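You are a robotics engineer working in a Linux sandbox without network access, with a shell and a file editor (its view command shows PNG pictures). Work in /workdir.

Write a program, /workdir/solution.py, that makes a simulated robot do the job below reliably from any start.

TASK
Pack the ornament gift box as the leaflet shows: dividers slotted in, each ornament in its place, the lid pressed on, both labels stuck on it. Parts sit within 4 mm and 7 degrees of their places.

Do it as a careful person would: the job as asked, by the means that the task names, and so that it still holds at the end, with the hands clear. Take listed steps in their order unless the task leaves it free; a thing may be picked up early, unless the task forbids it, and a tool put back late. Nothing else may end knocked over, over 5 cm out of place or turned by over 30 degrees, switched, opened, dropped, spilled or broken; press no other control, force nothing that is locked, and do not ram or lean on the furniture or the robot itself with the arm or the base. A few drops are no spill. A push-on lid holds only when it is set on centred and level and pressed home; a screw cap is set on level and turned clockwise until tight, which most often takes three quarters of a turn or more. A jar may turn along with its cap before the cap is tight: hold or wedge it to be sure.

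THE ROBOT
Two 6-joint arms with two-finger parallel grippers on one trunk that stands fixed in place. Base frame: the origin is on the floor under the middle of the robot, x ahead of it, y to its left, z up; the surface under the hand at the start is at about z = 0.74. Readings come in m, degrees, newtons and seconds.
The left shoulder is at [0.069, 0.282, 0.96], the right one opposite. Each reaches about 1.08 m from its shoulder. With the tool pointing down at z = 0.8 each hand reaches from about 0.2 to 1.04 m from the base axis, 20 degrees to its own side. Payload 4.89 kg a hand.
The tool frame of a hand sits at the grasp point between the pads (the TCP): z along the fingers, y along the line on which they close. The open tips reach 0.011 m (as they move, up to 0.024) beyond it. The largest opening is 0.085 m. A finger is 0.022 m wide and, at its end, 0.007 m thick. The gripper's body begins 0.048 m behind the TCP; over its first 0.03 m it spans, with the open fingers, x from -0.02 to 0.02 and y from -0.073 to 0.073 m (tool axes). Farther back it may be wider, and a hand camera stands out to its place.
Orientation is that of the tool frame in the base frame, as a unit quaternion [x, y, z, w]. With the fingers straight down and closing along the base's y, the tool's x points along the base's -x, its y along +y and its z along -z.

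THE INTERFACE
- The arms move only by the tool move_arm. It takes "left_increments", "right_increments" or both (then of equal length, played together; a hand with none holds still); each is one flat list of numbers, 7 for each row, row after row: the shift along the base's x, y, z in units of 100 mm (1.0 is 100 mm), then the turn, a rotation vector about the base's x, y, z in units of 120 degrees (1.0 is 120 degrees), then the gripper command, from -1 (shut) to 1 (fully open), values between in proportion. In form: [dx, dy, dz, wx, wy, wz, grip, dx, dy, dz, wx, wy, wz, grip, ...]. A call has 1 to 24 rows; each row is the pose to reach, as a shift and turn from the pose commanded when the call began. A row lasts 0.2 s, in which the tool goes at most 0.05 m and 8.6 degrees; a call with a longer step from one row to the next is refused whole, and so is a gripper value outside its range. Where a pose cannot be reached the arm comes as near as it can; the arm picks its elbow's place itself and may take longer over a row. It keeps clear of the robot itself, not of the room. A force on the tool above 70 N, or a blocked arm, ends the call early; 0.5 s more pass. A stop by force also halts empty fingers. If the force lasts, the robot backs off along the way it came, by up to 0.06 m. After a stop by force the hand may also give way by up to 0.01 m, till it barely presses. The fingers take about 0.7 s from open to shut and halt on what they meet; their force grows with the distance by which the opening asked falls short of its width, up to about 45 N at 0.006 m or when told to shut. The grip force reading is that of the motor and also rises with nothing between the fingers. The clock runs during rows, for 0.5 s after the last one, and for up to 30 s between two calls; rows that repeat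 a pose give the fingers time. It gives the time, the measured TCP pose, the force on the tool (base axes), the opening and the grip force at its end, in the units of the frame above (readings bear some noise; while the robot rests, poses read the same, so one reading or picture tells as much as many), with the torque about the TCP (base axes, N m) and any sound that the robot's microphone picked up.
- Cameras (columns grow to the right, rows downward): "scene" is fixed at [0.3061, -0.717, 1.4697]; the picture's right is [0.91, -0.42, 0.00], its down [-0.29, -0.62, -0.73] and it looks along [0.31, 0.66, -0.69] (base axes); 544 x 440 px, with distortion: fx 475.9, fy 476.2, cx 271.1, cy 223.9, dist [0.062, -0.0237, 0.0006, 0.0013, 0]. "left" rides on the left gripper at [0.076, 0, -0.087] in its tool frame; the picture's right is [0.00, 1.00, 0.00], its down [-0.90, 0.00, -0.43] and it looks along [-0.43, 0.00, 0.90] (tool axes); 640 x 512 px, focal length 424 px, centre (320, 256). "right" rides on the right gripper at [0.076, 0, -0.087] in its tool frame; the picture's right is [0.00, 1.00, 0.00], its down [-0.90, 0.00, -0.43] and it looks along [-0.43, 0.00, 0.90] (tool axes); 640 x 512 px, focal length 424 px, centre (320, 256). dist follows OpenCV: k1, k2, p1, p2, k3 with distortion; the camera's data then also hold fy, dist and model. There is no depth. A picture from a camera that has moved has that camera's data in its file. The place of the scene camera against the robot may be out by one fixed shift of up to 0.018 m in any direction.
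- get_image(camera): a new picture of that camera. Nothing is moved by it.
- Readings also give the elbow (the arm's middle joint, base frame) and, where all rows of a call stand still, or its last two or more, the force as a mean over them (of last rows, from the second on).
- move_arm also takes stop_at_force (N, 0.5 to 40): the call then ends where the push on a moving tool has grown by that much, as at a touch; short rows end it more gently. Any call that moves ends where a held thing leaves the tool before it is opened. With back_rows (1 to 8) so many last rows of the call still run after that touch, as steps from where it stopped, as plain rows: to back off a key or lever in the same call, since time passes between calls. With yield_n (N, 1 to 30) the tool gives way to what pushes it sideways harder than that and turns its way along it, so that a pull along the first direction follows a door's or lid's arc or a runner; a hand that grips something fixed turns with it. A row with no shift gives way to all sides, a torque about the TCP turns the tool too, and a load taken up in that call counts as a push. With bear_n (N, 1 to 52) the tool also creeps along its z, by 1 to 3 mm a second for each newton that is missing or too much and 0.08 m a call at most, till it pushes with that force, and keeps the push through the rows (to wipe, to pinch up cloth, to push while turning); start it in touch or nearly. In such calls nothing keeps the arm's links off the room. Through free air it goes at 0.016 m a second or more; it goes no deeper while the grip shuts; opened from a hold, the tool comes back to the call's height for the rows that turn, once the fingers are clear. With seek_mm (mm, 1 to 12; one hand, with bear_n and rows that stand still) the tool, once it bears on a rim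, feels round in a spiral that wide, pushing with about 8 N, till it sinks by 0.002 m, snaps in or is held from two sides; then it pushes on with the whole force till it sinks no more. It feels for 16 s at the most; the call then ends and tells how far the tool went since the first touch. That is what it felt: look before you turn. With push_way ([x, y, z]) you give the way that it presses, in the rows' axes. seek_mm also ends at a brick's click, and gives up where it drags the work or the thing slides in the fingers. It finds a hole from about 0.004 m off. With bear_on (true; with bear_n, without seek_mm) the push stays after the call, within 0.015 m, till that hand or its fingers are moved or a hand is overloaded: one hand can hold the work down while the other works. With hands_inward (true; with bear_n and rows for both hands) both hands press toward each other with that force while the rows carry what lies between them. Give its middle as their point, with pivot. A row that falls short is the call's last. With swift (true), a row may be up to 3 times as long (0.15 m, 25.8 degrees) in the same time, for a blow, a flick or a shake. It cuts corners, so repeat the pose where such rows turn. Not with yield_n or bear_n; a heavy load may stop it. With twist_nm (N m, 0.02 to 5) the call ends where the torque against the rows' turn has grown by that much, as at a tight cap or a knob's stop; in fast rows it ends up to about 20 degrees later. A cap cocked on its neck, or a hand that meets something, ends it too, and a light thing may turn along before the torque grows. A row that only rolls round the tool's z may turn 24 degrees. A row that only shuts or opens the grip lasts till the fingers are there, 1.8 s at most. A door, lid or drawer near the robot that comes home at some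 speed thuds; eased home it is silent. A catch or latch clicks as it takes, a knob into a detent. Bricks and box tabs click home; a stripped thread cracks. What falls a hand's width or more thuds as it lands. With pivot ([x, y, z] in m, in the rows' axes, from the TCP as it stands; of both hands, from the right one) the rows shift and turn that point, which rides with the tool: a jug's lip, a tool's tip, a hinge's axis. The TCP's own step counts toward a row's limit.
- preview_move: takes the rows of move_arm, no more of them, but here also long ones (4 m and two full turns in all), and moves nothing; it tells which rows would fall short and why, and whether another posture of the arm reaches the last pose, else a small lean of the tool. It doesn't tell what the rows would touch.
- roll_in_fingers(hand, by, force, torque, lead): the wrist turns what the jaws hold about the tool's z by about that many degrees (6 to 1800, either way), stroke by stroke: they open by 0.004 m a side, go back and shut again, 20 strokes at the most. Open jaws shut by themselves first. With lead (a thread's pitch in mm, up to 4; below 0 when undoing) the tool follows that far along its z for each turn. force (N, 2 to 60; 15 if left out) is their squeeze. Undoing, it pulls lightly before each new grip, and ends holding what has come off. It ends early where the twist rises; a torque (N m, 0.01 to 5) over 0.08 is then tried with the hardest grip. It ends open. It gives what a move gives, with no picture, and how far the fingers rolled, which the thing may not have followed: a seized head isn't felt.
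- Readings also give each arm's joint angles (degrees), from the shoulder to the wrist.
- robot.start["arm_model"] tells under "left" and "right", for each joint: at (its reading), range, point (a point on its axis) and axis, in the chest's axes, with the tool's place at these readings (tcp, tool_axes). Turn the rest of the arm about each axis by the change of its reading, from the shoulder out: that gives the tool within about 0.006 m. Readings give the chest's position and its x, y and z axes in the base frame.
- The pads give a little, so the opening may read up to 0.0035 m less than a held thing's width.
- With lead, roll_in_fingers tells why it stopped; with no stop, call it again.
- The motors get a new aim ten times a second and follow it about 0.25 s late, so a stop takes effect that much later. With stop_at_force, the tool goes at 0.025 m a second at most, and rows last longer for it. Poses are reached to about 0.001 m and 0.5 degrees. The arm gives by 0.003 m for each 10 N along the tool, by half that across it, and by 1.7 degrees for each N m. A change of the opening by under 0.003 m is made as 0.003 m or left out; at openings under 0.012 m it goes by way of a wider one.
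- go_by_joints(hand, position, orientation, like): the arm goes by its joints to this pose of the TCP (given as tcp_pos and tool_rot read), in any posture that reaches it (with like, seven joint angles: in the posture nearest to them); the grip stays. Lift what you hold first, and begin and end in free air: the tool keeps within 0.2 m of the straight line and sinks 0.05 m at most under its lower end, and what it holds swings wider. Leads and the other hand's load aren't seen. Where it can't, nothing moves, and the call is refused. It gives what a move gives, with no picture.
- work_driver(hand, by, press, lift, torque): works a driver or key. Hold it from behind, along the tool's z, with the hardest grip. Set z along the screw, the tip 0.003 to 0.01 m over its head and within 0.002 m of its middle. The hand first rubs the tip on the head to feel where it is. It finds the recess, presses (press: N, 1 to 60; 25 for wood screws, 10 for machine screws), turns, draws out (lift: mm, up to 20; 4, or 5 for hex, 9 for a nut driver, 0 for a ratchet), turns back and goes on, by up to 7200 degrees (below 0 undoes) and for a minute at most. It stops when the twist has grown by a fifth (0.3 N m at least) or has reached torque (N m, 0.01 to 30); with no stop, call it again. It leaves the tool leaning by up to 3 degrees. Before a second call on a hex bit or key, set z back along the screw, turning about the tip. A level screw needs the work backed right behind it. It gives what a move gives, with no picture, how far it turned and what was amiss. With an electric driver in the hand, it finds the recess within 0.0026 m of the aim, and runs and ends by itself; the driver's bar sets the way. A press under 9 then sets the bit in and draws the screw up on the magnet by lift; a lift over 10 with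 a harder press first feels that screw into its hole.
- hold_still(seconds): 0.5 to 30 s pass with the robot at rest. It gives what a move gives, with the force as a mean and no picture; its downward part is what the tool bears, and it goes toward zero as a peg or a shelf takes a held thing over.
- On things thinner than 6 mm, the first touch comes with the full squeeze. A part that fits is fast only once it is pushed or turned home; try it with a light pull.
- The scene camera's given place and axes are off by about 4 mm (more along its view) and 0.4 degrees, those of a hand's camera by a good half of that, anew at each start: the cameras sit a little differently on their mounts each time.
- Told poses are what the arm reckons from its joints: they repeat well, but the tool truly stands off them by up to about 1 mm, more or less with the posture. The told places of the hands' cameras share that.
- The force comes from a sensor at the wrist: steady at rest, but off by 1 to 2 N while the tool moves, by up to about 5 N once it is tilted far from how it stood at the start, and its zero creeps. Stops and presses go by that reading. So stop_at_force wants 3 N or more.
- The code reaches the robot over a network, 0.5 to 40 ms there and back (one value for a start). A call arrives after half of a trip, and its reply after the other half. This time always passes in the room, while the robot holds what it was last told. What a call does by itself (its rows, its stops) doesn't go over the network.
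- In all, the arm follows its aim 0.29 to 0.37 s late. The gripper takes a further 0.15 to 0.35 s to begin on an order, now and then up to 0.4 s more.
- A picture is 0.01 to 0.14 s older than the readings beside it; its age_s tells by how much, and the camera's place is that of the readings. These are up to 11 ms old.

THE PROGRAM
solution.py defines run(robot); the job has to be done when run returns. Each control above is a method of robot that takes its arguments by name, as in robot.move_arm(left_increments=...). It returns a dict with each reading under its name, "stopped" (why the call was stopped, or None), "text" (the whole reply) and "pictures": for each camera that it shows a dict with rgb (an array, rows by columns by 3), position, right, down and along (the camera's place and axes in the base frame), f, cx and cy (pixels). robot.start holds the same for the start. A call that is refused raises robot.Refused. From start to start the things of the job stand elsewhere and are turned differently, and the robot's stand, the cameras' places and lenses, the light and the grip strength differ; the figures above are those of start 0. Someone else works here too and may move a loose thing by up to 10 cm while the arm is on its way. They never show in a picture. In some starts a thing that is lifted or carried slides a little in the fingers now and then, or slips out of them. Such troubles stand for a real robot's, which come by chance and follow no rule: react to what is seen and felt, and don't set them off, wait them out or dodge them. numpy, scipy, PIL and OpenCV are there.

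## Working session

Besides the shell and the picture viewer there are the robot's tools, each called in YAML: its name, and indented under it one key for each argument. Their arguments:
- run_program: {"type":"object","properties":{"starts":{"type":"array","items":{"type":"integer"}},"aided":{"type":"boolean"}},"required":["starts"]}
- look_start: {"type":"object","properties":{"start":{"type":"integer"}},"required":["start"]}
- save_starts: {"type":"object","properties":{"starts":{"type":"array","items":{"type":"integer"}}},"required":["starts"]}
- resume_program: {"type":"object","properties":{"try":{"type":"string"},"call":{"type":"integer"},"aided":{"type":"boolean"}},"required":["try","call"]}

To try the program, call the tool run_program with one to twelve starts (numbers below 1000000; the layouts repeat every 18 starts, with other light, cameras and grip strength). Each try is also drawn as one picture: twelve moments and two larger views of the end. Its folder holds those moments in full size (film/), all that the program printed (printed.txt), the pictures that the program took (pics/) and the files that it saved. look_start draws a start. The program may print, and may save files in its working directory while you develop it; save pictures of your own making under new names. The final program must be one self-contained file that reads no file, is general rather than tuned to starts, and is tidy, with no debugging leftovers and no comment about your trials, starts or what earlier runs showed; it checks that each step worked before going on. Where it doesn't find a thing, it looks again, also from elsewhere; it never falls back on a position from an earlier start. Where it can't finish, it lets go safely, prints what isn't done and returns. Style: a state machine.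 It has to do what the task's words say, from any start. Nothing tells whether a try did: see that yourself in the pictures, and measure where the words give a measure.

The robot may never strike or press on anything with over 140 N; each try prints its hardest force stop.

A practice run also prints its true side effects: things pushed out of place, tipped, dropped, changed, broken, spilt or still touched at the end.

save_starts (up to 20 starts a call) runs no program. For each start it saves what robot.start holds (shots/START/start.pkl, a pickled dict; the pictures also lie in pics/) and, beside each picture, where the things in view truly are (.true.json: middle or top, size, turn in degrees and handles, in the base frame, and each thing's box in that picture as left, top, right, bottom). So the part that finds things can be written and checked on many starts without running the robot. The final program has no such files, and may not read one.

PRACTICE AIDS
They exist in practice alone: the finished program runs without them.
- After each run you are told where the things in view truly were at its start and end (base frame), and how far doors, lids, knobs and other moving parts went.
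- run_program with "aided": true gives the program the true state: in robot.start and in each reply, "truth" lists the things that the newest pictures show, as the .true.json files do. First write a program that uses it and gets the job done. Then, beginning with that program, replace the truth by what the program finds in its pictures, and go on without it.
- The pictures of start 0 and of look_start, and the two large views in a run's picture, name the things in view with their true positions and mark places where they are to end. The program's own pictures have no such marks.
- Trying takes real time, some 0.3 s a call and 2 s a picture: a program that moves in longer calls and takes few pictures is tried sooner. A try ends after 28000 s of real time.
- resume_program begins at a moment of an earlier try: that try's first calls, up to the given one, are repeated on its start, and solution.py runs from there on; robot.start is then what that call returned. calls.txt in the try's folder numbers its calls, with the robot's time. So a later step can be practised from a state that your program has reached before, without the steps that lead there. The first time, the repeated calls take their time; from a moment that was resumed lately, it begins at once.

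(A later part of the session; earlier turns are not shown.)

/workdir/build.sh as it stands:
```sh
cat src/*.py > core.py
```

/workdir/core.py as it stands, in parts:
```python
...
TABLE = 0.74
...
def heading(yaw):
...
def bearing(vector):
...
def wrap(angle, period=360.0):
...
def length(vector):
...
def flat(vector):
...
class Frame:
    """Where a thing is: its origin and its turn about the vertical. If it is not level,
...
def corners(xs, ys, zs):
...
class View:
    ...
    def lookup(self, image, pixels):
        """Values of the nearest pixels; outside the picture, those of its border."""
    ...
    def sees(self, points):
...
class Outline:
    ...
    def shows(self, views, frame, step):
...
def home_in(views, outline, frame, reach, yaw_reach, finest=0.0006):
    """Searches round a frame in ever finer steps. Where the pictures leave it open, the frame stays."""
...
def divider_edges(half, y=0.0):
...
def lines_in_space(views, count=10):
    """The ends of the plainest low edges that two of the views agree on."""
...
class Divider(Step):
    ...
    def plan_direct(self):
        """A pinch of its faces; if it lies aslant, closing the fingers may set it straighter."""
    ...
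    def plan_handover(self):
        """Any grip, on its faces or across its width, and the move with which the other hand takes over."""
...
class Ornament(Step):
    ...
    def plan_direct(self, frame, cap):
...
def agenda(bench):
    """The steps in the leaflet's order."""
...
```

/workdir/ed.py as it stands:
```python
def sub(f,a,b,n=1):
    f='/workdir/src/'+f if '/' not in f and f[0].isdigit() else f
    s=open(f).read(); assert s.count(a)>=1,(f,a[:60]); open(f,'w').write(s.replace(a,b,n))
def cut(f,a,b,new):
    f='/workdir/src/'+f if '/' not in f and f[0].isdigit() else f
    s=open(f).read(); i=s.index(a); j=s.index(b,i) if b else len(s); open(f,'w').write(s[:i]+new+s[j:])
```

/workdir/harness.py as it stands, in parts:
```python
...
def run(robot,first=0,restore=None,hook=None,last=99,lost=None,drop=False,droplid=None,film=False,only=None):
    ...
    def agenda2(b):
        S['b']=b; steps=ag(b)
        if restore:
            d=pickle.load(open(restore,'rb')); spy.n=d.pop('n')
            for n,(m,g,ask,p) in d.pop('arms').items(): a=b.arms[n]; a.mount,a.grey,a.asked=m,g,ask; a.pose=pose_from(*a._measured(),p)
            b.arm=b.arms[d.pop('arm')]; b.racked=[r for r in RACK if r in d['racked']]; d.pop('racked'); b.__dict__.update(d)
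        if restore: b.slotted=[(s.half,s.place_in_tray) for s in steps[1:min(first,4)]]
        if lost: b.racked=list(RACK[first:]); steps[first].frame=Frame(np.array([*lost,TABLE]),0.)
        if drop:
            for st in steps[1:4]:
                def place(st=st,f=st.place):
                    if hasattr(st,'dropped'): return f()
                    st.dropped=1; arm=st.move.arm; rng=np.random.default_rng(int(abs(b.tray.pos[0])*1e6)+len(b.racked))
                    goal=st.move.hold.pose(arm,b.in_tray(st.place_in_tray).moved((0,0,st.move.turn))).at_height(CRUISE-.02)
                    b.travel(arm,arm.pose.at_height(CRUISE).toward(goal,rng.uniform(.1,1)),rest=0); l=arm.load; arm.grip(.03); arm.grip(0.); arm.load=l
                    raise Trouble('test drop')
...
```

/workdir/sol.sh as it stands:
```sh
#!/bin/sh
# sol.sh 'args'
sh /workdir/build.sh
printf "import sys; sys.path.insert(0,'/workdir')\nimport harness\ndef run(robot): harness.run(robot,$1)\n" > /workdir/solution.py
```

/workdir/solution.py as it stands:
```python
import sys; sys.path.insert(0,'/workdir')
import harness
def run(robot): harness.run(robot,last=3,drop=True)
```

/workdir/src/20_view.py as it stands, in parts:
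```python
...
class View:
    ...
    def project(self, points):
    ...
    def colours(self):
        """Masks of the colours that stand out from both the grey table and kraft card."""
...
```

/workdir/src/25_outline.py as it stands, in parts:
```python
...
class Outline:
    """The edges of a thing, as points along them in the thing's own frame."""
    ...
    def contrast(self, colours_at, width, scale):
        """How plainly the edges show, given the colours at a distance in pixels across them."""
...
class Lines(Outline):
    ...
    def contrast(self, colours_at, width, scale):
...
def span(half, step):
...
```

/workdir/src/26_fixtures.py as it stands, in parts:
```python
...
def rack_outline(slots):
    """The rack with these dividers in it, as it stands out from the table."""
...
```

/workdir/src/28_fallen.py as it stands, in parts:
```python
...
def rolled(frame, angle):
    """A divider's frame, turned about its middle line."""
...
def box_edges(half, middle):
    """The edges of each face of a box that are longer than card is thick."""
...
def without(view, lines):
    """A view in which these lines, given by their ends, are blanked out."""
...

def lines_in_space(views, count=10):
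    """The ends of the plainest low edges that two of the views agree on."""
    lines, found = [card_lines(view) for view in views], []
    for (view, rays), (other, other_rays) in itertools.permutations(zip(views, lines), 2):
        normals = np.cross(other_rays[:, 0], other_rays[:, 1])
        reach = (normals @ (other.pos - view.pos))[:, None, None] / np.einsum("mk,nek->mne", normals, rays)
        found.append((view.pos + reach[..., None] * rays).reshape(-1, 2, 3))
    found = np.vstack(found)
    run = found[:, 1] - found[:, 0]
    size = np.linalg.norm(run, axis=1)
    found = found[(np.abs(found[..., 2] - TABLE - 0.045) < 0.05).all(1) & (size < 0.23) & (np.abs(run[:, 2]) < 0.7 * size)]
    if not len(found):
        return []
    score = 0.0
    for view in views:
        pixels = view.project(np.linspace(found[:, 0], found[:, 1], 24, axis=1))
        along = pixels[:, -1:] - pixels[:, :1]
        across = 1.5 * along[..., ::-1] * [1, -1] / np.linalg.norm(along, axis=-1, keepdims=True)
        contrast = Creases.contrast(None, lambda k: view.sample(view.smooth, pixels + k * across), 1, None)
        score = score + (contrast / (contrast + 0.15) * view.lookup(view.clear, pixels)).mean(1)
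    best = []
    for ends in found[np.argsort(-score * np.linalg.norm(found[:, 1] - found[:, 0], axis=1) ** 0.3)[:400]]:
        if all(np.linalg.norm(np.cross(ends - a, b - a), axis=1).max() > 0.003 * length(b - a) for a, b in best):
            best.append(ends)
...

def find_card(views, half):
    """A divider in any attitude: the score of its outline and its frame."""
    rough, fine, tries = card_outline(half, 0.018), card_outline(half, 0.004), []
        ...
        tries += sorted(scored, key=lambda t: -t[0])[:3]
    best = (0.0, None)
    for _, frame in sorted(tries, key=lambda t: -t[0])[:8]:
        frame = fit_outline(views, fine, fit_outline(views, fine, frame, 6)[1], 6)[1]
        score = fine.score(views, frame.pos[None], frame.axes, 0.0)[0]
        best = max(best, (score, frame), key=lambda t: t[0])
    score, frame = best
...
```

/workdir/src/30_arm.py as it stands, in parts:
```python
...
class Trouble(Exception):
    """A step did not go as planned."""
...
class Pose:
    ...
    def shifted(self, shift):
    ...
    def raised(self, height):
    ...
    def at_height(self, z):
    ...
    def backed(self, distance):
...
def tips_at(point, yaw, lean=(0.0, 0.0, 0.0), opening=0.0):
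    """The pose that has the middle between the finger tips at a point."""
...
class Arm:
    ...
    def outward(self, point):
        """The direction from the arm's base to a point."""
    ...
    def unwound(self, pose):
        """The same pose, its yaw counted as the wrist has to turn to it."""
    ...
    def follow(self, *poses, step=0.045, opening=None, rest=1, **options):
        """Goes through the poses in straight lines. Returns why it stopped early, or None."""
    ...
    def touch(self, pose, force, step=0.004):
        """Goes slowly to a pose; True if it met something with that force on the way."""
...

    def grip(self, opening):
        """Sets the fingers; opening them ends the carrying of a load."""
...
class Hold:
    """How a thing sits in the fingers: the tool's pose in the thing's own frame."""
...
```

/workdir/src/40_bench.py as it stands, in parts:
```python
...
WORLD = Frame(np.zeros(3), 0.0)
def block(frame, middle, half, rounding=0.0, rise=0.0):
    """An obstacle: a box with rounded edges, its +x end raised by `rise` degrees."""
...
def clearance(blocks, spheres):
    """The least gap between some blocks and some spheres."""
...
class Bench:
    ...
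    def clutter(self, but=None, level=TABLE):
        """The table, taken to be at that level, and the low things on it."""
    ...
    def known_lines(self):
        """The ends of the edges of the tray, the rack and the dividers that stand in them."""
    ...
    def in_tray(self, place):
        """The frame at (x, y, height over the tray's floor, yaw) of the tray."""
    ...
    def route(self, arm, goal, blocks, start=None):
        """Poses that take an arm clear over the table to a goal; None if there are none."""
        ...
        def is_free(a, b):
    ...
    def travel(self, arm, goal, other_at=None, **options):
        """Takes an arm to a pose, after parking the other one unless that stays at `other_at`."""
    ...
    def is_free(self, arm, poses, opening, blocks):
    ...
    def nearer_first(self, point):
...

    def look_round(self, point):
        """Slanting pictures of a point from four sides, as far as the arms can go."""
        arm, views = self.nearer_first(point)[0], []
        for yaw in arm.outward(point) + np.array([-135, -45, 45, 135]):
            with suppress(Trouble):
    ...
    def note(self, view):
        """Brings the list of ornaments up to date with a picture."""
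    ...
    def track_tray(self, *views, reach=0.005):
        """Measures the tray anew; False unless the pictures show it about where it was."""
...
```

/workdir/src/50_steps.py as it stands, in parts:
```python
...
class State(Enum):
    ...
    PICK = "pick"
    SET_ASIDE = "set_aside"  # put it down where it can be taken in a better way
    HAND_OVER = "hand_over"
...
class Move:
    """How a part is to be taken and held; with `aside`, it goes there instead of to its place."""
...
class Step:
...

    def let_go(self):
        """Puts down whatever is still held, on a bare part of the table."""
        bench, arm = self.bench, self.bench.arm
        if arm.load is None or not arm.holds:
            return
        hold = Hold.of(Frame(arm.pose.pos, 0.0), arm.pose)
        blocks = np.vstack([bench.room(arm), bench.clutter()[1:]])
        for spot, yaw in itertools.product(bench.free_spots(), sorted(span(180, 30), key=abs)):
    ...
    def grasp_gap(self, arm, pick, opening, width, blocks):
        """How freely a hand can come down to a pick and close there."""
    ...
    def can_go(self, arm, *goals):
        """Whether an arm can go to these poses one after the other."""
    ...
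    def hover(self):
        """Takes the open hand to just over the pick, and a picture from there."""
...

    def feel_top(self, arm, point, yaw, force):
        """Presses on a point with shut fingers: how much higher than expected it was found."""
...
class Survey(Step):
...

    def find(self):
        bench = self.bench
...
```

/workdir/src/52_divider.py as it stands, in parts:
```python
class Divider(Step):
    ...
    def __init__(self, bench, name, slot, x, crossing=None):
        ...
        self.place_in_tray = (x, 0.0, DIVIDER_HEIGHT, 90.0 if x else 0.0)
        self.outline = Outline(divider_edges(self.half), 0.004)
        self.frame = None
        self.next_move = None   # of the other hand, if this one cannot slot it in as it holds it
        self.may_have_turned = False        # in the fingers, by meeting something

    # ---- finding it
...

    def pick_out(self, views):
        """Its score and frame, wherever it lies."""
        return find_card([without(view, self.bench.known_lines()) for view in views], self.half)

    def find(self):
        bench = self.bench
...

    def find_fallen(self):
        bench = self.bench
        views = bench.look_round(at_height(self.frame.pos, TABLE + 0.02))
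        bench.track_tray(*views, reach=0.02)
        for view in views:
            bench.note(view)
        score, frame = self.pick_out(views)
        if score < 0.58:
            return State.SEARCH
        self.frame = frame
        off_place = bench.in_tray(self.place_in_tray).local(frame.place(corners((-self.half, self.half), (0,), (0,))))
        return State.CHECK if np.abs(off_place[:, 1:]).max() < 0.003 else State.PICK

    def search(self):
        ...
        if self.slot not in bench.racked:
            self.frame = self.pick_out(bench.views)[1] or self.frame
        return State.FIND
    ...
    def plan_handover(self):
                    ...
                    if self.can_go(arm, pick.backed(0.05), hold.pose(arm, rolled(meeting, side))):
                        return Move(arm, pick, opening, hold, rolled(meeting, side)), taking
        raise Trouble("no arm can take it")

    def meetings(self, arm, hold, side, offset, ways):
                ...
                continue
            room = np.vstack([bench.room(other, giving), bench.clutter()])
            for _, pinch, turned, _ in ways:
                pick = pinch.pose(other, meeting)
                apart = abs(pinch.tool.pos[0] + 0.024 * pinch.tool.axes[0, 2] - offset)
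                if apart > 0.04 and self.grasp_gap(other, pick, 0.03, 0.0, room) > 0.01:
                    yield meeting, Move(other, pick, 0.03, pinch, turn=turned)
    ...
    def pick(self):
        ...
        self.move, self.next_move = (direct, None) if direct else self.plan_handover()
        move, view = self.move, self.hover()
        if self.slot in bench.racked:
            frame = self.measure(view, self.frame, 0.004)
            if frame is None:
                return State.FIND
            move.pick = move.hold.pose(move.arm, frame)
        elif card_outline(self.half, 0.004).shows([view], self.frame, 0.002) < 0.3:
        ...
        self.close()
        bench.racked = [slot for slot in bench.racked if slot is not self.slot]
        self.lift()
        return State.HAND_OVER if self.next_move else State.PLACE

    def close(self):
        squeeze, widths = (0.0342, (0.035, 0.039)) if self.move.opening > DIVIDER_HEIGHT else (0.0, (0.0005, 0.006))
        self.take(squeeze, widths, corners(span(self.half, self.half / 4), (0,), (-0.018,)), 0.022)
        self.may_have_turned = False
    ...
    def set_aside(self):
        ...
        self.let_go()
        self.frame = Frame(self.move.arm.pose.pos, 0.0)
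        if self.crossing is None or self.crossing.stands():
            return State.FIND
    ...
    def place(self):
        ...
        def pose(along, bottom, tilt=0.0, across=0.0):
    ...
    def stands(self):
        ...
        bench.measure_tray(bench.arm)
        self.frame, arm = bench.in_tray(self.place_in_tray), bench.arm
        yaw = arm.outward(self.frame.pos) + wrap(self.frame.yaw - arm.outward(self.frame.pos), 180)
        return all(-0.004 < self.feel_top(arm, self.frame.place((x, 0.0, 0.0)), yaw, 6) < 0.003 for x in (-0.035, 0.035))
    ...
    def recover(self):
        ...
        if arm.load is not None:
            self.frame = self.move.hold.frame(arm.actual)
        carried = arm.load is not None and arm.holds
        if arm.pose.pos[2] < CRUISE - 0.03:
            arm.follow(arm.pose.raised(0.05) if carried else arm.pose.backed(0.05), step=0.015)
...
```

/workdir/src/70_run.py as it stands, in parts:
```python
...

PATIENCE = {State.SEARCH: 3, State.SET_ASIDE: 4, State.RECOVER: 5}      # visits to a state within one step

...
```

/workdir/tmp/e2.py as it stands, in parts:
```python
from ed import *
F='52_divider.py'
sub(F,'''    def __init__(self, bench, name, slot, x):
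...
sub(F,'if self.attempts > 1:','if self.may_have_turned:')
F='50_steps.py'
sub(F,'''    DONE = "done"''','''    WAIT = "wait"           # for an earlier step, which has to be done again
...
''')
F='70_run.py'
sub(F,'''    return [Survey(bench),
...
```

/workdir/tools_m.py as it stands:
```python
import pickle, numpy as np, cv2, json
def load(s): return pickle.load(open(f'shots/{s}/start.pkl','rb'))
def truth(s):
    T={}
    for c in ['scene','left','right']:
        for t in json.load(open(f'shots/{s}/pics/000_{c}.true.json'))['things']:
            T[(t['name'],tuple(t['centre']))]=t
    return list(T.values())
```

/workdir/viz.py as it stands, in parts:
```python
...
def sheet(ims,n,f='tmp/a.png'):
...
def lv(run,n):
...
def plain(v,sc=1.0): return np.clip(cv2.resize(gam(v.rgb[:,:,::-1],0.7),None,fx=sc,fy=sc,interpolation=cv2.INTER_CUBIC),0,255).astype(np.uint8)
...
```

```bash
cd /workdir && cat > tmp/e3.py <<'EOF'
from ed import *
F='50_steps.py'
sub(F,'''    SET_ASIDE = "set_aside"''','''    MAKE_ROOM = "make_room"  # drag it to where the fingers can get round it
    SET_ASIDE = "set_aside"''')
cut(F,'    def let_go(self):','        hold = Hold.of','''    def let_go(self):
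        """Puts down whatever is still held, on a bare part of the table."""
        bench = self.bench
        arm = next((arm for arm in bench.arms.values() if arm.load is not None and arm.holds), None)
        if arm is None:
            return
''')
sub(F,'''    def feel_top(self''','''    def roomy_shifts(self, body, spine, blocks, reach):
        """Level shifts of a thing, given as points, that leave more room round some point of its spine; the best first."""
        blocks = blocks[blocks[:, 2] + blocks[:, 14] + blocks[:, 15] > body[:, 2].min() + 0.003]
        body, least = np.c_[body, np.zeros(len(body))], None

        def room(shift):
            return min(0.055, max(clearance(blocks, np.r_[point + shift, 0.0][None]) for point in spine))

        least, shifts = min(clearance(blocks, body), 0.0) - 0.0015, []
        for way in bearing(spine[-1] - spine[0]) + np.arange(0, 360, 15):
            for distance in np.arange(0.004, reach, 0.004):
                shift = distance * heading(way)
                if clearance(blocks, body + np.r_[shift, 0.0]) < least:
                    break
                shifts.append((room(shift) - 0.1 * distance, shift))
        return [shift for gain, shift in sorted(shifts, key=lambda s: -s[0]) if gain > room(0.0)]

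    def drag(self, touches, stroke):
        """Sets the shut finger tips on a thing, at the first of these points and yaws where that can be done, and
        draws them sideways so that it slides or rolls along. False if no arm can."""
        bench = self.bench
        for arm in bench.nearer_first(touches[0][0]):
            blocks = np.vstack([bench.room(arm), bench.clutter(self.loose)[1:]])
            for lean, (point, yaw), twist in itertools.product((0, 20), touches, (0, 180)):
                start = arm.unwound(tips_at(point, yaw + twist, lean * heading(arm.outward(point))))
                path = [start.raised(0.003).shifted(share * stroke) for share in np.linspace(0, 1, 8)]
                if bench.is_free(arm, path + [path[0].raised(0.02)], 0.0, blocks) and self.can_go(arm, start.raised(0.025)):
                    bench.travel(arm, start.raised(0.025), opening=0.0, rest=3)
                    arm.touch(start.raised(-0.006), 3, step=0.002)
                    arm.wipe(stroke, 4)
                    return True
        return False

    def feel_top(self''')
sub(F,"body, least = np.c_[body, np.zeros(len(body))], None","body = np.c_[body, np.zeros(len(body))]")
sub(F,"def drag(self, touches, stroke):","def drag(self, touches, stroke, but=None):")
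sub(F,"bench.clutter(self.loose)[1:]","bench.clutter(but)[1:]")
sub('30_arm.py','''    def grip(self, opening):''','''    def wipe(self, stroke, force):
        """Goes sideways by a stroke, pressing down with that force, and lifts off."""
        self.follow(self.pose.shifted(stroke), step=max(0.002, length(stroke) / 20), bear_n=force, push_way=[0, 0, -1])
        self.follow(self.pose.raised(0.05), step=0.012, rest=2)
        self.pose = self.actual

    def grip(self, opening):''')
F='52_divider.py'
sub(F,'''                        return Move(arm, pick, opening, hold, rolled(meeting, side)), taking
        raise Trouble("no arm can take it")''','''                        return Move(arm, pick, opening, hold, rolled(meeting, side)), taking
        return None, None''')
sub(F,'''            room = np.vstack([bench.room(other, giving), bench.clutter()])
''','''            room = np.vstack([bench.room(other, giving), bench.clutter()])
            with_card = np.vstack([room] + [block(WORLD, point, (0, 0, 0), 0.022) for point in meeting.place(self.spine)])
''')
sub(F,'''                if apart > 0.04 and self.grasp_gap(other, pick, 0.03, 0.0, room) > 0.01:''','''                if (apart > 0.04 and self.grasp_gap(other, pick, 0.03, 0.0, room) > 0.01
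                        and bench.route(other, pick.backed(0.05), with_card, other.park)):''')
sub(F,'''        self.outline = Outline(divider_edges(self.half), 0.004)
        self.frame = None
''','''        self.outline = Outline(divider_edges(self.half), 0.004)
        self.spine = corners(span(self.half, self.half / 4), (0,), (-DIVIDER_HEIGHT / 2,))
        self.frame = None
        self.left_at = None     # where it was when the fingers last had it
''')
sub(F,"corners(span(self.half, self.half / 4), (0,), (-0.018,)), 0.022)","self.spine, 0.022)")
sub(F,'''        move, view = self.move, self.hover()
''','''        if self.move is None:
            return State.MAKE_ROOM
        move, view = self.move, self.hover()
''')
sub(F,'''    def close(self):''','''    def make_room(self):
        frame = self.frame
        body = frame.place(corners(span(self.half, 0.006), (0,), np.linspace(-DIVIDER_HEIGHT, 0, 9)))
        spine = frame.place(self.spine[1:-1])
        shifts = [] if self.slot in self.bench.racked else self.roomy_shifts(body, spine, self.bench.clutter(), 0.13)
        for shift in shifts[:60:3]:
            ahead = frame.place(self.spine[4]) + 0.3 * self.half * shift / length(shift)
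            points = [point + side * heading(frame.yaw + 90) for side in (0.0, 0.006, -0.006)
                      for point in sorted(spine, key=lambda point: length(point - ahead))]
            under = [body[np.linalg.norm((body - point)[:, :2], axis=1) < 0.009, 2].max() for point in points]
            if self.drag([(at_height(point, z + 0.0015), frame.yaw) for point, z in zip(points, under)], shift):
                self.frame = replace(frame, pos=frame.pos + shift)
                return State.FIND
        raise Trouble("no arm can take it")

    def close(self):''')
cut(F,'    def pick_out(self, views):','    def find(self):','''    def pick_out(self, views):
        """Its score and frame, wherever it lies."""
        return find_card([without(view, self.bench.known_lines()) for view in views], self.half, self.frame)

''')
cut(F,'    def find_fallen(self):','        self.frame = frame\n        off_place','''    def find_fallen(self):
        bench = self.bench
        for point in [self.frame.pos] + [self.left_at] * (length(flat(self.left_at - self.frame.pos)) > 0.08):
            views = bench.look_round(at_height(point, TABLE + 0.02), 20 * self.visits[State.FIND])
            bench.track_tray(*views, reach=0.02)
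            for view in views:
                bench.note(view)
            score, frame = self.pick_out(views)
            if score > 0.58:
                break
        else:
            return State.SEARCH
''')
sub(F,'''        self.frame = Frame(self.move.arm.pose.pos, 0.0)
''','''        self.left_at = self.move.arm.pose.pos
        self.frame = Frame(self.left_at, 0.0)
''')
sub(F,'''            self.frame = self.move.hold.frame(arm.actual)
''','''            self.frame = self.move.hold.frame(arm.actual)
            self.left_at = self.frame.pos
''')
sub(F,'''        self.frame, arm = bench.in_tray(self.place_in_tray), bench.arm
''','''        self.frame, self.left_at, arm = bench.in_tray(self.place_in_tray), bench.tray.pos, bench.arm
''')
sub(F,'''        bench.racked = [slot for slot in bench.racked if slot is not self.slot]
''','''        bench.racked, self.left_at = [slot for slot in bench.racked if slot is not self.slot], move.pick.pos
''')
F='40_bench.py'
sub(F,'''    def look_round(self, point):''','''    def look_round(self, point, turned=0.0):''')
sub(F,"arm.outward(point) + np.array([-135, -45, 45, 135]):","arm.outward(point) + wrap(turned, 90) / 2 + np.array([-135, -45, 45, 135]):")
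F='28_fallen.py'
sub(F,'''def find_card(views, half):
    """A divider in any attitude: the score of its outline and its frame."""''','''def find_card(views, half, last):
    """A divider in any attitude, or still at its last frame: the score of its outline and its frame."""''')
sub(F,"for _, frame in sorted(tries, key=lambda t: -t[0])[:8]:","for frame in [last] + [frame for _, frame in sorted(tries, key=lambda t: -t[0])[:8]]:")
sub(F,'''    if frame is None:
        return best
''','')
sub(F,"best = (0.0, None)\n    for frame in [last]","best = (0.0, last)\n    for frame in [last]")
sub(F,"count=10","count=14")
sub(F,"Creases.contrast(None, lambda","Creases.contrast(lambda")
sub('52_divider.py',"self.frame = self.pick_out(bench.views)[1] or self.frame","self.frame = self.pick_out(bench.views)[1]")
sub('70_run.py',"State.SET_ASIDE: 4,","State.MAKE_ROOM: 4, State.SET_ASIDE: 6,")
EOF
python3 tmp/e3.py; sed -n 38,76p src/25_outline.py; sed -n 136,156p src/25_outline.py
```

```text
        shown = ((view.pos - points) * (self.facing @ axes.T)).sum(-1) >= 0
        return pixels, along[..., ::-1] * [1, -1], shown, shown & view.lookup(view.clear, pixels)

    def contrast(self, colours_at, width, scale):
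        """How plainly the edges show, given the colours at a distance in pixels across them."""
        left, right = colours_at(width), colours_at(-width)
        return ((left - right) * self.cues).sum(-1) / (20 + (left + right).mean(-1) / 2)

    def score(self, views, spots, axes, step):
        """How well it shows at each spot, to within a step."""
        total, weight = 0.0, 0.0
        for view in views:
            pixels, normals, shown, seen = self.in_view(view, spots, axes)
            scale = view.f / length(spots.mean(0) - view.pos)
            contrast = self.contrast(lambda k: view.sample(view.smooth, pixels + k * normals),
                                     max(1.5, step * scale), scale)
            total = total + (contrast / (np.abs(contrast) + 0.15) * seen).sum(1)
            weight = weight + 0.3 * shown.sum(1) + 0.7 * seen.sum(1)
        return total / np.maximum(weight, 1)

    def shows(self, views, frame, step):
        return self.score(views, frame.pos[None], frame.axes, step)[0]


class Lines(Outline):
    """An outline of thin white lines, as on clear plastic. Card has too little blue to pass for them."""

    def contrast(self, colours_at, width, scale):
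        middle, left, right = (colours_at(k * max(2.0, 0.0016 * scale)) @ BLUISH for k in (0, 1, -1))
        return 3 * (middle - np.maximum(left, right)) / (20 + np.abs(middle))


class Creases(Outline):
    """An outline whose edges may be lighter on either side, as card is against card."""

    def contrast(self, colours_at, width, scale):
        left, right = colours_at(width), colours_at(-width)
        return 3 * np.maximum(np.abs(left - right).max(-1) / (20 + (left + right).mean(-1) / 2) - 0.025, 0)

def fit_outline(views, outline, frame, free=3, both_ways=False):
    """Fits the first `free` figures of a frame to the edges near it: the share of the outline that agrees,
    and the frame. With `both_ways` it is the share of the lengthwise edges or of the others, whichever is less."""
    stiffness = np.array([0.05, 0.05, 0.05, 0.3, 0.05, 0.05])[:free]
    for _ in range(2):
        found = [measure_edges(view, outline, frame) for view in views]

        def errors(change):
            parts = [misfit(v, outline, frame.moved(change), m) for v, m in zip(views, found)]
            return np.concatenate(parts + [stiffness * change])

        result = least_squares(errors, np.zeros(free), loss="soft_l1", f_scale=0.3)
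        frame = frame.moved(result.x)
    shown, seen = np.sum([outline.in_view(view, frame.pos, frame.axes)[2:] for view in views], 0)
    agreeing = np.concatenate([index for index, _, _ in found])[np.abs(result.fun[:-free]) < 0.8]
    lengthwise = np.abs(outline.tangents[:, 0]) > 0.5
    groups = (lengthwise, ~lengthwise) if both_ways else (lengthwise | ~lengthwise,)
    return min(group[agreeing].sum() / max(seen[group].sum(), shown[group].sum() / 2 / len(groups), 1)
               for group in groups), frame
```

```bash
cd /workdir && python3 - <<'EOF'
from ed import *
sub('25_outline.py','''is against card."""

    def contrast(self, colours_at''','''is against card."""

    @staticmethod
    def contrast(colours_at''')
EOF
sh build.sh; cat > t_mr.py <<'EOF'
from off import *
import time
def setup(R,i,ns):
    b=bench(R,i); st=agenda(b)[i]; b.racked=[r for r in b.racked if r is not st.slot]
    vs=[lv(R,n) for n in ns]; b.tray=vs[-1].tray; b.track_tray(*vs,reach=.02)
    for v in vs: b.note(v)
    st.frame=Frame(np.array([.2,.5,.9]),0.); s,st.frame=st.pick_out(vs); print(R,'%.2f'%s,st.frame.pos,'%.0f %.0f %.0f'%(st.frame.yaw,st.frame.pitch,st.frame.roll)); return b,st
for R,i,ns in (('runs/078_start0',1,(54,56,58,60)),('runs/078_start1',2,(101,103,105,107)),('runs/078_start6',3,(165,167,169,171))):
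    b,st=setup(R,i,ns); t=time.time()
    b.travel=lambda arm,p,**k: print('  go',arm.name,p.pos,p.yaw,p.lean)
    for a in b.arms.values(): a.touch=lambda *a,**k: True; a.wipe=lambda s,f: print('  stroke',s,'card yaw',st.frame.yaw)
    try: st.make_room()
    except Trouble as e: print(e)
    print('  t %.1f'%(time.time()-t),st.plan_direct() is not None,st.plan_handover()[0] is not None,'t %.1f'%(time.time()-t))
EOF
python3 t_mr.py
```

```text
runs/078_start0 0.68 [ 0.701 -0.022  0.747] 88 -0 -90
  go right [ 0.719 -0.023  0.797] 87.5974205888892 [0. 0. 0.]
  stroke [-0.023  0.007  0.   ] card yaw 87.59742058888918
  t 0.6 False True t 1.2
runs/078_start1 0.60 [0.905 0.18  0.771] -97 -1 -2
no arm can take it
  t 0.6 True True t 5.6
runs/078_start6 0.85 [ 0.787 -0.016  0.742] -90 0 90
  go left [ 0.804 -0.036  0.793] -90.3743057824093 [ 0. -0.  0.]
  stroke [-0.011 -0.039  0.   ] card yaw -90.3743057824093
  t 0.3 False True t 0.9
```

```bash
cd /workdir && sed -n 72,87p src/20_view.py; cat > t_fc.py <<'EOF'
from off import *
import time
R='runs/078_start1'; b=bench(R,2); st=agenda(b)[2]; b.racked=[r for r in b.racked if r is not st.slot]
def prep(ns):
    vs=[lv(R,n) for n in ns]; b.tray=vs[-1].tray; b.track_tray(*vs,reach=.02); return [without(v,b.known_lines()) for v in vs]
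far=Frame(np.array([.2,.5,.9]),0.)
s,T=find_card(prep((92,94,96,98)),st.half,far); print(s,T)
vs=prep((101,103,105,107)); print(find_card(vs,st.half,T))
ims=[plain(v,.8) for v in vs]
L=lines_in_space(vs)
for v,im in zip(vs,ims):
    for e in L:
        p=(v.project(e)*.8).astype(int); cv2.line(im,tuple(p[0]),tuple(p[1]),(0,0,255),1)
    im[cv2.resize(v.colours['kraft'].astype(np.uint8),None,fx=.8,fy=.8)==0]//=2
sheet(ims[:3],3)
EOF
python3 t_fc.py
```

```text
    @cached_property
    def colours(self):
        """Masks of the colours that stand out from both the grey table and kraft card."""
        logs = np.log(self.smooth + 4) - self.grey
        warm, blue = logs[..., 0] - logs[..., 1], logs[..., 2] - logs[..., 1]
        redness, light = warm + 0.8 * blue, logs.max(-1)
        glare = (self.smooth[..., :2].min(-1) > 249) & (self.smooth[..., 2] < 248)
        return {"red": redness > 0.55,
                "brown": (redness > 0.11) & (redness <= 0.55) & (blue < -0.1),
                "gold": (redness < -0.15) & (warm > 0.06),
                "green": (redness < -0.13) & (warm <= 0.06) & (light < -0.25),
                "lime": (redness < -0.13) & (warm <= 0.06) & (light > 0.1) | glare,
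                "kraft": (np.abs(redness) < 0.11) & (blue < -0.14),
                "silver": (np.abs(warm) < 0.13) & (np.abs(blue) < 0.2)}


0.5927265992139295 Frame(pos=array([ 0.805, -0.026,  0.744]), yaw=np.float64(84.28454427968568), pitch=np.float64(1.664509680146835), roll=np.float64(-115.51502589467725))
(np.float64(0.5983928663492718), Frame(pos=array([0.905, 0.18 , 0.771]), yaw=np.float64(-97.35091056018022), pitch=np.float64(-0.5546703261092332), roll=np.float64(-1.9099564760031171)))
```

View /workdir/tmp/a.png

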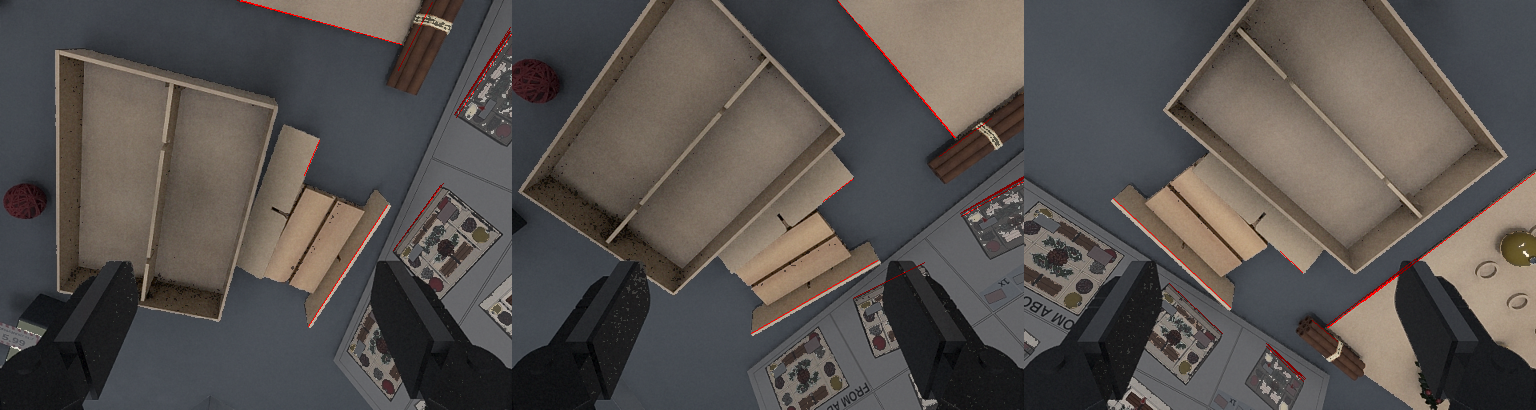

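```bash
cd /workdir && sed -n 25,58p src/26_fixtures.py; python3 - <<'EOF'
from ed import *
F='28_fallen.py'
sub(F,'''        score = fine.score(views, frame.pos[None], frame.axes, 0.0)[0]
''','''        score = fine.shows(views, frame, 0.0) * kraft_share(views, frame.place(face))
''')
sub(F,'''    best = (0.0, last)
''','''    best, face = (0.0, last), corners(span(half - 0.006, 0.01), (0,), (-0.006, -0.018, -0.03))
''')
sub(F,'''def find_card(''','''def kraft_share(views, points):
    """The share of these points that show the colour of card."""
    return np.concatenate([v.lookup(v.colours["kraft"], v.project(points[v.sees(points)])) for v in views] + [[0]]).mean()


def find_card(''')
sub('52_divider.py','''            bench.track_tray(*views, reach=0.02)
''','''            bench.track_tray(*views, reach=0.02)
            if bench.racked:
                share, rack = home_in(views, rack_outline(bench.racked), bench.rack, 0.012, 6.0)
                bench.rack = rack if share > 0.2 else bench.rack
''')
EOF
sh build.sh; cat > t_fall4.py <<'EOF'
from off import *
import re,sys,os
from multiprocessing import Pool
def job(a):
    R,i,n=a
    try:
        b=bench(R,i); st=agenda(b)[i]; b.racked=[r for r in b.racked if r is not st.slot]
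        ns=sorted(int(f[1:5]) for f in os.listdir(R) if f[0]=='v' and f.endswith('pkl') and n-9<int(f[1:5])<=n)[-4:]
        vs=[lv(R,k) for k in ns]; b.tray=vs[-1].tray; b.track_tray(*vs,reach=.02); rs=0
        if b.racked:
            rs,rack=home_in(vs,rack_outline(b.racked),b.rack,.012,6.); d=length(rack.pos-b.rack.pos); b.rack=rack if rs>.2 else b.rack
        st.frame=Frame(np.array([.2,.5,.9]),0.); s,f=st.pick_out(vs); c=f.place((0,0,-.018))
        e=min([length(c-x['centre']) for v in vs for x in v.truth if x['name'].endswith(' divider')]+[9])
        # best false: blank the true one
        vs2=[without(v,np.array([f.place([e_.start,e_.end]) for e_ in box_edges(np.array([st.half,.0015,.018]),(0,0,-.018))])) for v in vs]
        s2,f2=st.pick_out(vs2)
        return '%s #%d @%d s%.2f e%.0f | other %.2f d%.0f | rack %.2f %s'%(R[5:],i,n,s,e*1000,s2,length(f2.place((0,0,-.018))-c)*1000,rs,'%.0f'%(d*1000) if rs else '')
    except Exception as e: return '%s %r'%(a,e)
jobs=[]
for R in sorted(glob.glob('runs/078*')+glob.glob('runs/057*')):
    seen=set()
    for l in open(R+'/log.txt'):
        if l[0]=='#': i=int(l[1:3])
        m=re.match(r'\s+find>\w+ @(\d+).*LOOSE',l)
        if m and (i not in seen or (R.endswith('078_start1') and int(m[1])==107)): seen.add(i); jobs.append((R,i,int(m[1])))
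with Pool(2) as p:
    for r in p.imap(job,jobs): print(r,flush=True)
EOF
OMP_NUM_THREADS=1 timeout 560 python3 t_fall4.py
```

```text
def rack_outline(slots):
    """The rack with these dividers in it, as it stands out from the table."""
    edges = [Edge(a, b, WARMER) for a, b, _ in sides(0.053, 0.044, -0.032)]
    for half, y in slots:
        edges += divider_edges(half, y)[4:]
        for first, last in ((-half, -0.06), (0.06, half)):
            edges += [Edge((first, y - 0.0015, 0), (last, y - 0.0015, 0), WARMER, (0, 1, 0)),
                      Edge((last, y + 0.0015, 0), (first, y + 0.0015, 0), WARMER, (0, -1, 0))]
    return Outline(edges, 0.011)


TRAY_SHAPE = ([Edge(a, b, WARMER, -out) for a, b, out in sides(0.112, 0.082, 0.0)]
              + [Edge(a, b, WARMER, out) for a, b, out in sides(0.112, 0.082, TABLE - RIM)])
TRAY_ROUGH = Outline(TRAY_SHAPE, 0.016)
TRAY_FINE = Outline(TRAY_SHAPE[:4]
                    + [Edge(a, b, LIGHTER, out) for a, b, out in sides(0.112, 0.082, 0.0)]
                    + [Edge(a, b, -LIGHTER, -out) for a, b, out in sides(0.109, 0.079, 0.0)])
LID = Lines([Edge(a, b, LIGHTER) for a, b, _ in sides(0.1133, 0.0833, 0.0)])
DISPENSER_EDGES = [Edge(a, b, np.array([0.0, 1.0, -1.0])) for a, b, _ in sides(0.0255, 0.0595, 0.0)]
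DISPENSER = Outline(DISPENSER_EDGES, 0.004)
LABEL_ENDS = [[Edge(a, b, REDDER) for a, b, out in sides(0.0112, width / 2, 0.0, (-0.0384, y)) if out[0] < 1]
              for y, width in zip(LABEL_ROWS, LABEL_WIDTHS)]
LEAFLET = Outline([Edge((0, 0.21, 0), (0, -0.21, 0), LIGHTER),
                   Edge((0, -0.21, 0), LEAFLET_RISE * 0.7 + (0, -0.21, 0), LIGHTER),
                   Edge(LEAFLET_RISE * 0.7 + (0, 0.21, 0), (0, 0.21, 0), LIGHTER)], 0.015)
TABLE_END = Outline([Edge((0.42, 0, 0), (0.95, 0, 0), WARMER)], 0.01)


def scan(views, outline, spots, yaws, step):
    """Searches coarsely for an outline, and then finely: its score and frame."""
    _, frame = search_outline(views, outline, spots, yaws, step)
    return home_in(views, outline, frame, 1.5 * step, yaws[1] - yaws[0] if len(yaws) > 1 else 0.0, 0.001)


057_start0 #1 @60 s0.73 e1 | other 0.62 d185 | rack 0.43 3
057_start0 #2 @110 s0.83 e1 | other 0.27 d67 | rack 0.41 1
057_start0 #3 @173 s0.71 e1 | other 0.28 d191 | rack 0.00 
057_start10 #1 @60 s0.76 e1 | other 0.65 d275 | rack 0.16 2
057_start10 #2 @110 s0.84 e1 | other 0.49 d192 | rack 0.40 1
057_start10 #3 @157 s0.74 e0 | other 0.41 d251 | rack 0.00 
057_start13 #1 @60 s0.84 e1 | other 0.37 d231 | rack 0.40 4
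057_start13 #2 @111 s0.81 e2 | other 0.31 d210 | rack 0.38 1
057_start13 #3 @172 s0.74 e1 | other 0.33 d264 | rack 0.00 
057_start3 #1 @60 s0.82 e2 | other 0.50 d226 | rack 0.42 1
057_start4 #1 @59 s0.69 e2 | other 0.36 d279 | rack 0.20 2
057_start7 #1 @60 s0.81 e1 | other 0.62 d188 | rack 0.40 2
057_start7 #2 @122 s0.83 e1 | other 0.24 d119 | rack 0.37 2
057_start7 #3 @185 s0.74 e1 | other 0.26 d128 | rack 0.00 
078_start0 #1 @60 s0.68 e4 | other 0.64 d188 | rack 0.43 1
078_start1 #1 @60 s0.81 e2 | other 0.57 d201 | rack 0.40 1
078_start1 #2 @89 s0.58 e2 | other 0.27 d145 | rack 0.28 3
078_start1 #2 @107 s0.57 e1 | other 0.55 d181 | rack 0.29 3
078_start12 #1 @60 s0.80 e1 | other 0.34 d248 | rack 0.32 2
078_start12 #2 @200 s0.75 e2 | other 0.49 d219 | rack 0.40 3
078_start12 #3 @259 s0.80 e1 | other 0.46 d59 | rack 0.00 
078_start2 #1 @59 s0.82 e2 | other 0.47 d229 | rack 0.37 4
078_start2 #2 @122 s0.68 e6 | other 0.59 d245 | rack 0.21 8
078_start2 #3 @170 s0.85 e0 | other 0.26 d222 | rack 0.00 
078_start3 #1 @60 s0.88 e1 | other 0.45 d225 | rack 0.41 1
078_start3 #2 @111 s0.85 e2 | other 0.27 d176 | rack 0.37 3
078_start3 #3 @158 s0.83 e2 | other 0.21 d274 | rack 0.00 
078_start4 #1 @60 s0.89 e2 | other 0.31 d167 | rack 0.41 4
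078_start4 #2 @110 s0.83 e2 | other 0.45 d253 | rack 0.27 4
078_start4 #3 @171 s0.85 e2 | other 0.27 d177 | rack 0.00 
078_start6 #1 @59 s0.80 e2 | other 0.59 d170 | rack 0.36 1
078_start6 #2 @123 s0.85 e1 | other 0.29 d178 | rack 0.41 1
078_start6 #3 @171 s0.83 e2 | other 0.21 d149 | rack 0.00 
078_start7 #1 @60 s0.79 e1 | other 0.65 d196 | rack 0.41 3
078_start7 #2 @110 s0.72 e6 | other 0.46 d142 | rack 0.35 4
078_start7 #3 @160 s0.82 e1 | other 0.35 d176 | rack 0.00 
```

```bash
cd /workdir && python3 - <<'EOF'
from ed import *
F='28_fallen.py'
sub(F,'''    """A divider in any attitude, or still at its last frame: the score of its outline and its frame."""''','''    """A divider in any attitude, most likely near its last frame: its score and its frame."""''')
sub(F,'''        score = fine.shows(views, frame, 0.0) * kraft_share(views, frame.place(face))
''','''        score = fine.shows(views, frame, 0.0) * kraft_share(views, frame.place(face))
        score -= np.interp(length(flat(frame.pos - last.pos)), (0.09, 0.18), (0.0, 0.16))
''')
F='52_divider.py'
cut(F,'    def pick_out(self, views):','    def find(self):','''    def pick_out(self, views, last):
        """Its score and frame, wherever it lies."""
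        return find_card([without(view, self.bench.known_lines()) for view in views], self.half, last)

''')
sub(F,'''        for point in [self.frame.pos] + [self.left_at] * (length(flat(self.left_at - self.frame.pos)) > 0.08):
            views = bench.look_round(at_height(point, TABLE + 0.02), 20 * self.visits[State.FIND])''','''        for last in [self.frame] + [Frame(self.left_at, 0.0)] * bool(length(flat(self.left_at - self.frame.pos)) > 0.08):
            views = bench.look_round(at_height(last.pos, TABLE + 0.02), 20 * self.visits[State.FIND])''')
sub(F,'''self.pick_out(views)
            if score > 0.58:''','''self.pick_out(views, last)
            if score > 0.52:''')
sub(F,"self.pick_out(bench.views)[1]","self.pick_out(bench.views, self.frame)[1]")
EOF
sed -n '/def find(self)/,/---- choosing/p' src/52_divider.py; sh sol.sh "last=3,drop=True"
```

```text
    def find(self):
        bench = self.bench
        if self.slot not in bench.racked:
            return self.find_fallen()
        expected = Frame(bench.rack.place((0.0, self.slot[1], 0.0)), bench.rack.yaw)
        view = bench.look_at(expected.pos, 0.26, slant=15)
        bench.note(view)
        self.frame = self.measure(view, expected, 0.012)
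        if self.frame is None:
            return State.SEARCH
        bench.rack = Frame(self.frame.place((0.0, -self.slot[1], 0.0)), self.frame.yaw)
        return State.PICK

    def find_fallen(self):
        bench = self.bench
        for last in [self.frame] + [Frame(self.left_at, 0.0)] * bool(length(flat(self.left_at - self.frame.pos)) > 0.08):
            views = bench.look_round(at_height(last.pos, TABLE + 0.02), 20 * self.visits[State.FIND])
            bench.track_tray(*views, reach=0.02)
            if bench.racked:
                share, rack = home_in(views, rack_outline(bench.racked), bench.rack, 0.012, 6.0)
                bench.rack = rack if share > 0.2 else bench.rack
            for view in views:
                bench.note(view)
            score, frame = self.pick_out(views, last)
            if score > 0.52:
                break
        else:
            return State.SEARCH
        self.frame = frame
        off_place = bench.in_tray(self.place_in_tray).local(frame.place(corners((-self.half, self.half), (0,), (0,))))
        return State.CHECK if np.abs(off_place[:, 1:]).max() < 0.003 else State.PICK

    def search(self):
        bench = self.bench
        super().search()
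        score, frame = find_rack(bench.views, bench.racked, bench.tray)
        if score > 0.13:
            bench.rack = frame
        if self.slot not in bench.racked:
            self.frame = self.pick_out(bench.views, self.frame)[1]
        return State.FIND

    # ---- choosing a grip
```

```bash
cd /workdir && python3 - <<'EOF'
from ed import *
F='52_divider.py'
sub(F,'''        if self.frame is None:
            return State.SEARCH
        bench.rack =''','''        if self.frame is None and self.visits[State.SEARCH]:
            self.frame = expected
            self.leave_rack(expected.pos)
            return State.FIND
        if self.frame is None:
            return State.SEARCH
        bench.rack =''')
sub(F,'''        bench.racked, self.left_at = [slot for slot in bench.racked if slot is not self.slot], move.pick.pos
''','''        self.leave_rack(move.pick.pos)
''')
sub(F,'''    def find_fallen(self):''','''    def leave_rack(self, point):
        self.bench.racked, self.left_at = [slot for slot in self.bench.racked if slot is not self.slot], point

    def find_fallen(self):''')
sub('harness.py',"steps[first].frame=Frame(np.array([*lost,TABLE]),0.)","steps[first].frame=Frame(np.array([*lost,TABLE]),0.); steps[first].left_at=steps[first].frame.pos")
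EOF
sh sol.sh "first=1,last=1,restore='/workdir/runs/078_start0/state01.pkl',lost=(.72,-.02)"
```

```text
(no output)
```

resume_program:
  try: "078_start0"
  call: 60
  aided: true

```text
start 0: the program ran to its end; ended at 452 s after 106 calls; force stops 0; side effects: none; picture: runs/079_start0/film.png
truly, at the start (base frame, m): large kraft tray middle [0.674, -0.017, 0.762], turned -93.0 degrees; long divider middle [0.795, -0.017, 0.764], turned -89.0 degrees; short divider middle [0.829, -0.016, 0.764], turned -89.0 degrees; short divider middle [0.863, -0.015, 0.764], turned -89.0 degrees; red bauble middle [0.613, 0.172, 0.764], turned 70.0 degrees; red bauble middle [0.479, 0.311, 0.76], turned 46.0 degrees; gold bauble middle [0.717, 0.26, 0.764], turned -2.0 degrees; gold bauble middle [0.827, 0.187, 0.764], turned -169.0 degrees; red yarn ball middle [0.83, 0.093, 0.756], turned 101.0 degrees; red yarn ball middle [0.407, 0.286, 0.756], turned -175.0 degrees; gilded pine cone middle [0.731, 0.325, 0.759], turned -180.0 degrees; gilded pine cone middle [0.732, 0.205, 0.759], turned 0.0 degrees; berry sprig middle [0.717, 0.413, 0.757], turned 57.0 degrees; cinnamon bundle middle [0.845, 0.329, 0.756], turned -90.0 degrees; berry sprig middle [0.509, 0.053, 0.754], turned 179.0 degrees; cinnamon bundle middle [1.006, 0.342, 0.752], turned -86.0 degrees
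truly, at the end (base frame, m): large kraft tray middle [0.621, -0.006, 0.762], turned -93.0 degrees; long divider middle [0.621, -0.007, 0.762], turned 87.0 degrees; short divider middle [0.829, -0.016, 0.764], turned -89.0 degrees; short divider middle [0.863, -0.015, 0.764], turned -89.0 degrees; red bauble middle [0.479, 0.311, 0.76], turned 46.0 degrees; gold bauble middle [0.827, 0.187, 0.764], turned -169.0 degrees; red yarn ball middle [0.83, 0.093, 0.756], turned 101.0 degrees; red yarn ball middle [0.407, 0.286, 0.756], turned -175.0 degrees; cinnamon bundle middle [0.845, 0.329, 0.756], turned -90.0 degrees; berry sprig middle [0.509, 0.053, 0.754], turned 179.0 degrees; cinnamon bundle middle [1.006, 0.342, 0.752], turned -86.0 degrees; striped price label middle [0.473, -0.164, 0.78], turned 19.0 degrees; plain caution label middle [0.494, -0.224, 0.78], turned 19.0 degrees; clear rosette lid middle [0.672, -0.35, 0.766], turned -94.0 degrees; label dispenser middle [0.507, -0.186, 0.76], turned -71.0 degrees
The box is packed.
calls 144 pics 24 t 452.5
```

```bash
cd /workdir && sh sol.sh "first=2,last=2,restore='/workdir/runs/078_start1/state02.pkl',lost=(.82,-.03)"
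```

```text
(no output)
```

resume_program:
  try: "078_start1"
  call: 89
  aided: true

```text
start 1: the program ran to its end; ended at 738 s after 200 calls; force stops 0; side effects: none; picture: runs/080_start1/film.png
truly, at the start (base frame, m): large kraft tray middle [0.718, -0.04, 0.762], turned -91.0 degrees; long divider middle [0.84, -0.054, 0.764], turned -100.0 degrees; short divider middle [0.874, -0.06, 0.764], turned -100.0 degrees; short divider middle [0.907, -0.066, 0.764], turned -100.0 degrees; red bauble middle [0.585, 0.425, 0.76], turned -40.0 degrees; red bauble middle [0.57, 0.105, 0.76], turned -2.0 degrees; gold bauble middle [0.462, 0.294, 0.76], turned -93.0 degrees; gold bauble middle [0.675, 0.185, 0.764], turned -102.0 degrees; red yarn ball middle [0.593, -0.073, 0.756], turned -86.0 degrees; red yarn ball middle [0.571, 0.207, 0.756], turned 78.0 degrees; gilded pine cone middle [0.773, 0.32, 0.759], turned 180.0 degrees; gilded pine cone middle [0.773, 0.2, 0.759], turned 0.0 degrees; berry sprig middle [0.856, 0.285, 0.758], turned 148.0 degrees; cinnamon bundle middle [0.903, 0.152, 0.756], turned -95.0 degrees; berry sprig middle [1.008, 0.29, 0.754], turned 35.0 degrees; cinnamon bundle middle [0.813, 0.462, 0.752], turned 32.0 degrees
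truly, at the end (base frame, m): large kraft tray middle [0.713, -0.033, 0.762], turned -88.0 degrees; long divider middle [0.713, -0.033, 0.762], turned -88.0 degrees; short divider middle [0.711, 0.025, 0.762], turned -178.0 degrees; short divider middle [0.919, -0.053, 0.764], turned -105.0 degrees; red bauble middle [0.585, 0.425, 0.76], turned -40.0 degrees; red bauble middle [0.57, 0.105, 0.76], turned -2.0 degrees; gold bauble middle [0.462, 0.294, 0.76], turned -93.0 degrees; gold bauble middle [0.674, 0.188, 0.764], turned -102.0 degrees; red yarn ball middle [0.593, -0.073, 0.756], turned -86.0 degrees; red yarn ball middle [0.571, 0.207, 0.756], turned 78.0 degrees; gilded pine cone middle [0.772, 0.323, 0.76], turned 180.0 degrees; gilded pine cone middle [0.772, 0.203, 0.76], turned 0.0 degrees; berry sprig middle [0.855, 0.288, 0.758], turned 148.0 degrees; cinnamon bundle middle [0.902, 0.155, 0.756], turned -95.0 degrees; berry sprig middle [1.008, 0.29, 0.754], turned 35.0 degrees; cinnamon bundle middle [0.813, 0.462, 0.752], turned 32.0 degrees
The box is packed.
calls 268 pics 58 t 738.0
```

```bash
cd /workdir && for r in 079 080; do cat runs/${r}_*/log.txt | sed 's/ cpu [0-9]*//;s/^the [a-z ]*divider://;s/the commanded.*//' | cut -c1-120; done
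```

```text
#1 the long divider  @38 t=0
   find>pick @47 LOOSE p0 r90 z6 e4.2 t90
   pick>make_room @47
   make_room>find @52
   find>pick @60 LOOSE p-0 r-90 z7 e3.2 t90
   pick>make_room @60
   make_room>find @64
   find>pick @73 LOOSE p0 r90 z6 e4.0 t90
   pick>make_room @73
   make_room>find @78
   find>pick @86 LOOSE p0 r90 z7 e1.7 t90
   pick>make_room @86
   make_room>find @91
   find>pick @99 LOOSE p0 r90 z6 e3.0 t90
   pick>hand_over @110 right lean 0 yaw -93 open 45 w 36.0 ASIDE
   hand_over>place @120
   place>check @135 trayerr [-0.4 -0.4 -0.4]
   check>done @143 trayerr [ 0.1 -0.2 -0.5]
The box is packed.
calls 144 pics 24 t 452.5
#2 the first short divider  @68 t=0
   find>search @77 LOOSE p0 r0 z-18 e30.2 t116
   search>find @96
   find>search @108 LOOSE p-7 r-35 z10 e55.3 t0
   search>find @127
   find>pick @145 LOOSE p2 r-114 z12 e0.8 t116
   pick>make_room @145
   make_room>find @149
   find>pick @167 LOOSE p-0 r-114 z9 e0.8 t116
   pick>make_room @167
   make_room>find @171
   find>pick @180 LOOSE p0 r115 z9 e0.5 t116
   pick>make_room @180
   make_room>find @185
   find>pick @193 LOOSE p0 r114 z9 e0.9 t116
   pick>make_room @193
   make_room>find @198
   find>pick @206 LOOSE p0 r114 z9 e0.8 t115
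   pick>hand_over @217 left lean 23 yaw -106 open 45 w 35.5 ASIDE
      ! 218 stopped in row 17 (left hand): the held thing left the tool; 
 the left arm stopped in row 17 (left hand): the held thing left the tool
   recover>find @218
   find>pick @227 LOOSE p19 r92 z27 e0.9 t90
   pick>hand_over @238 left lean 19 yaw -186 open 45 w 36.0 ASIDE
   hand_over>place @248
   place>check @259 trayerr [ 0.5  1.1 -0.4]
   check>done @267 trayerr [ 0.7  1.7 -0.4]
The box is packed.
calls 268 pics 58 t 738.0
```

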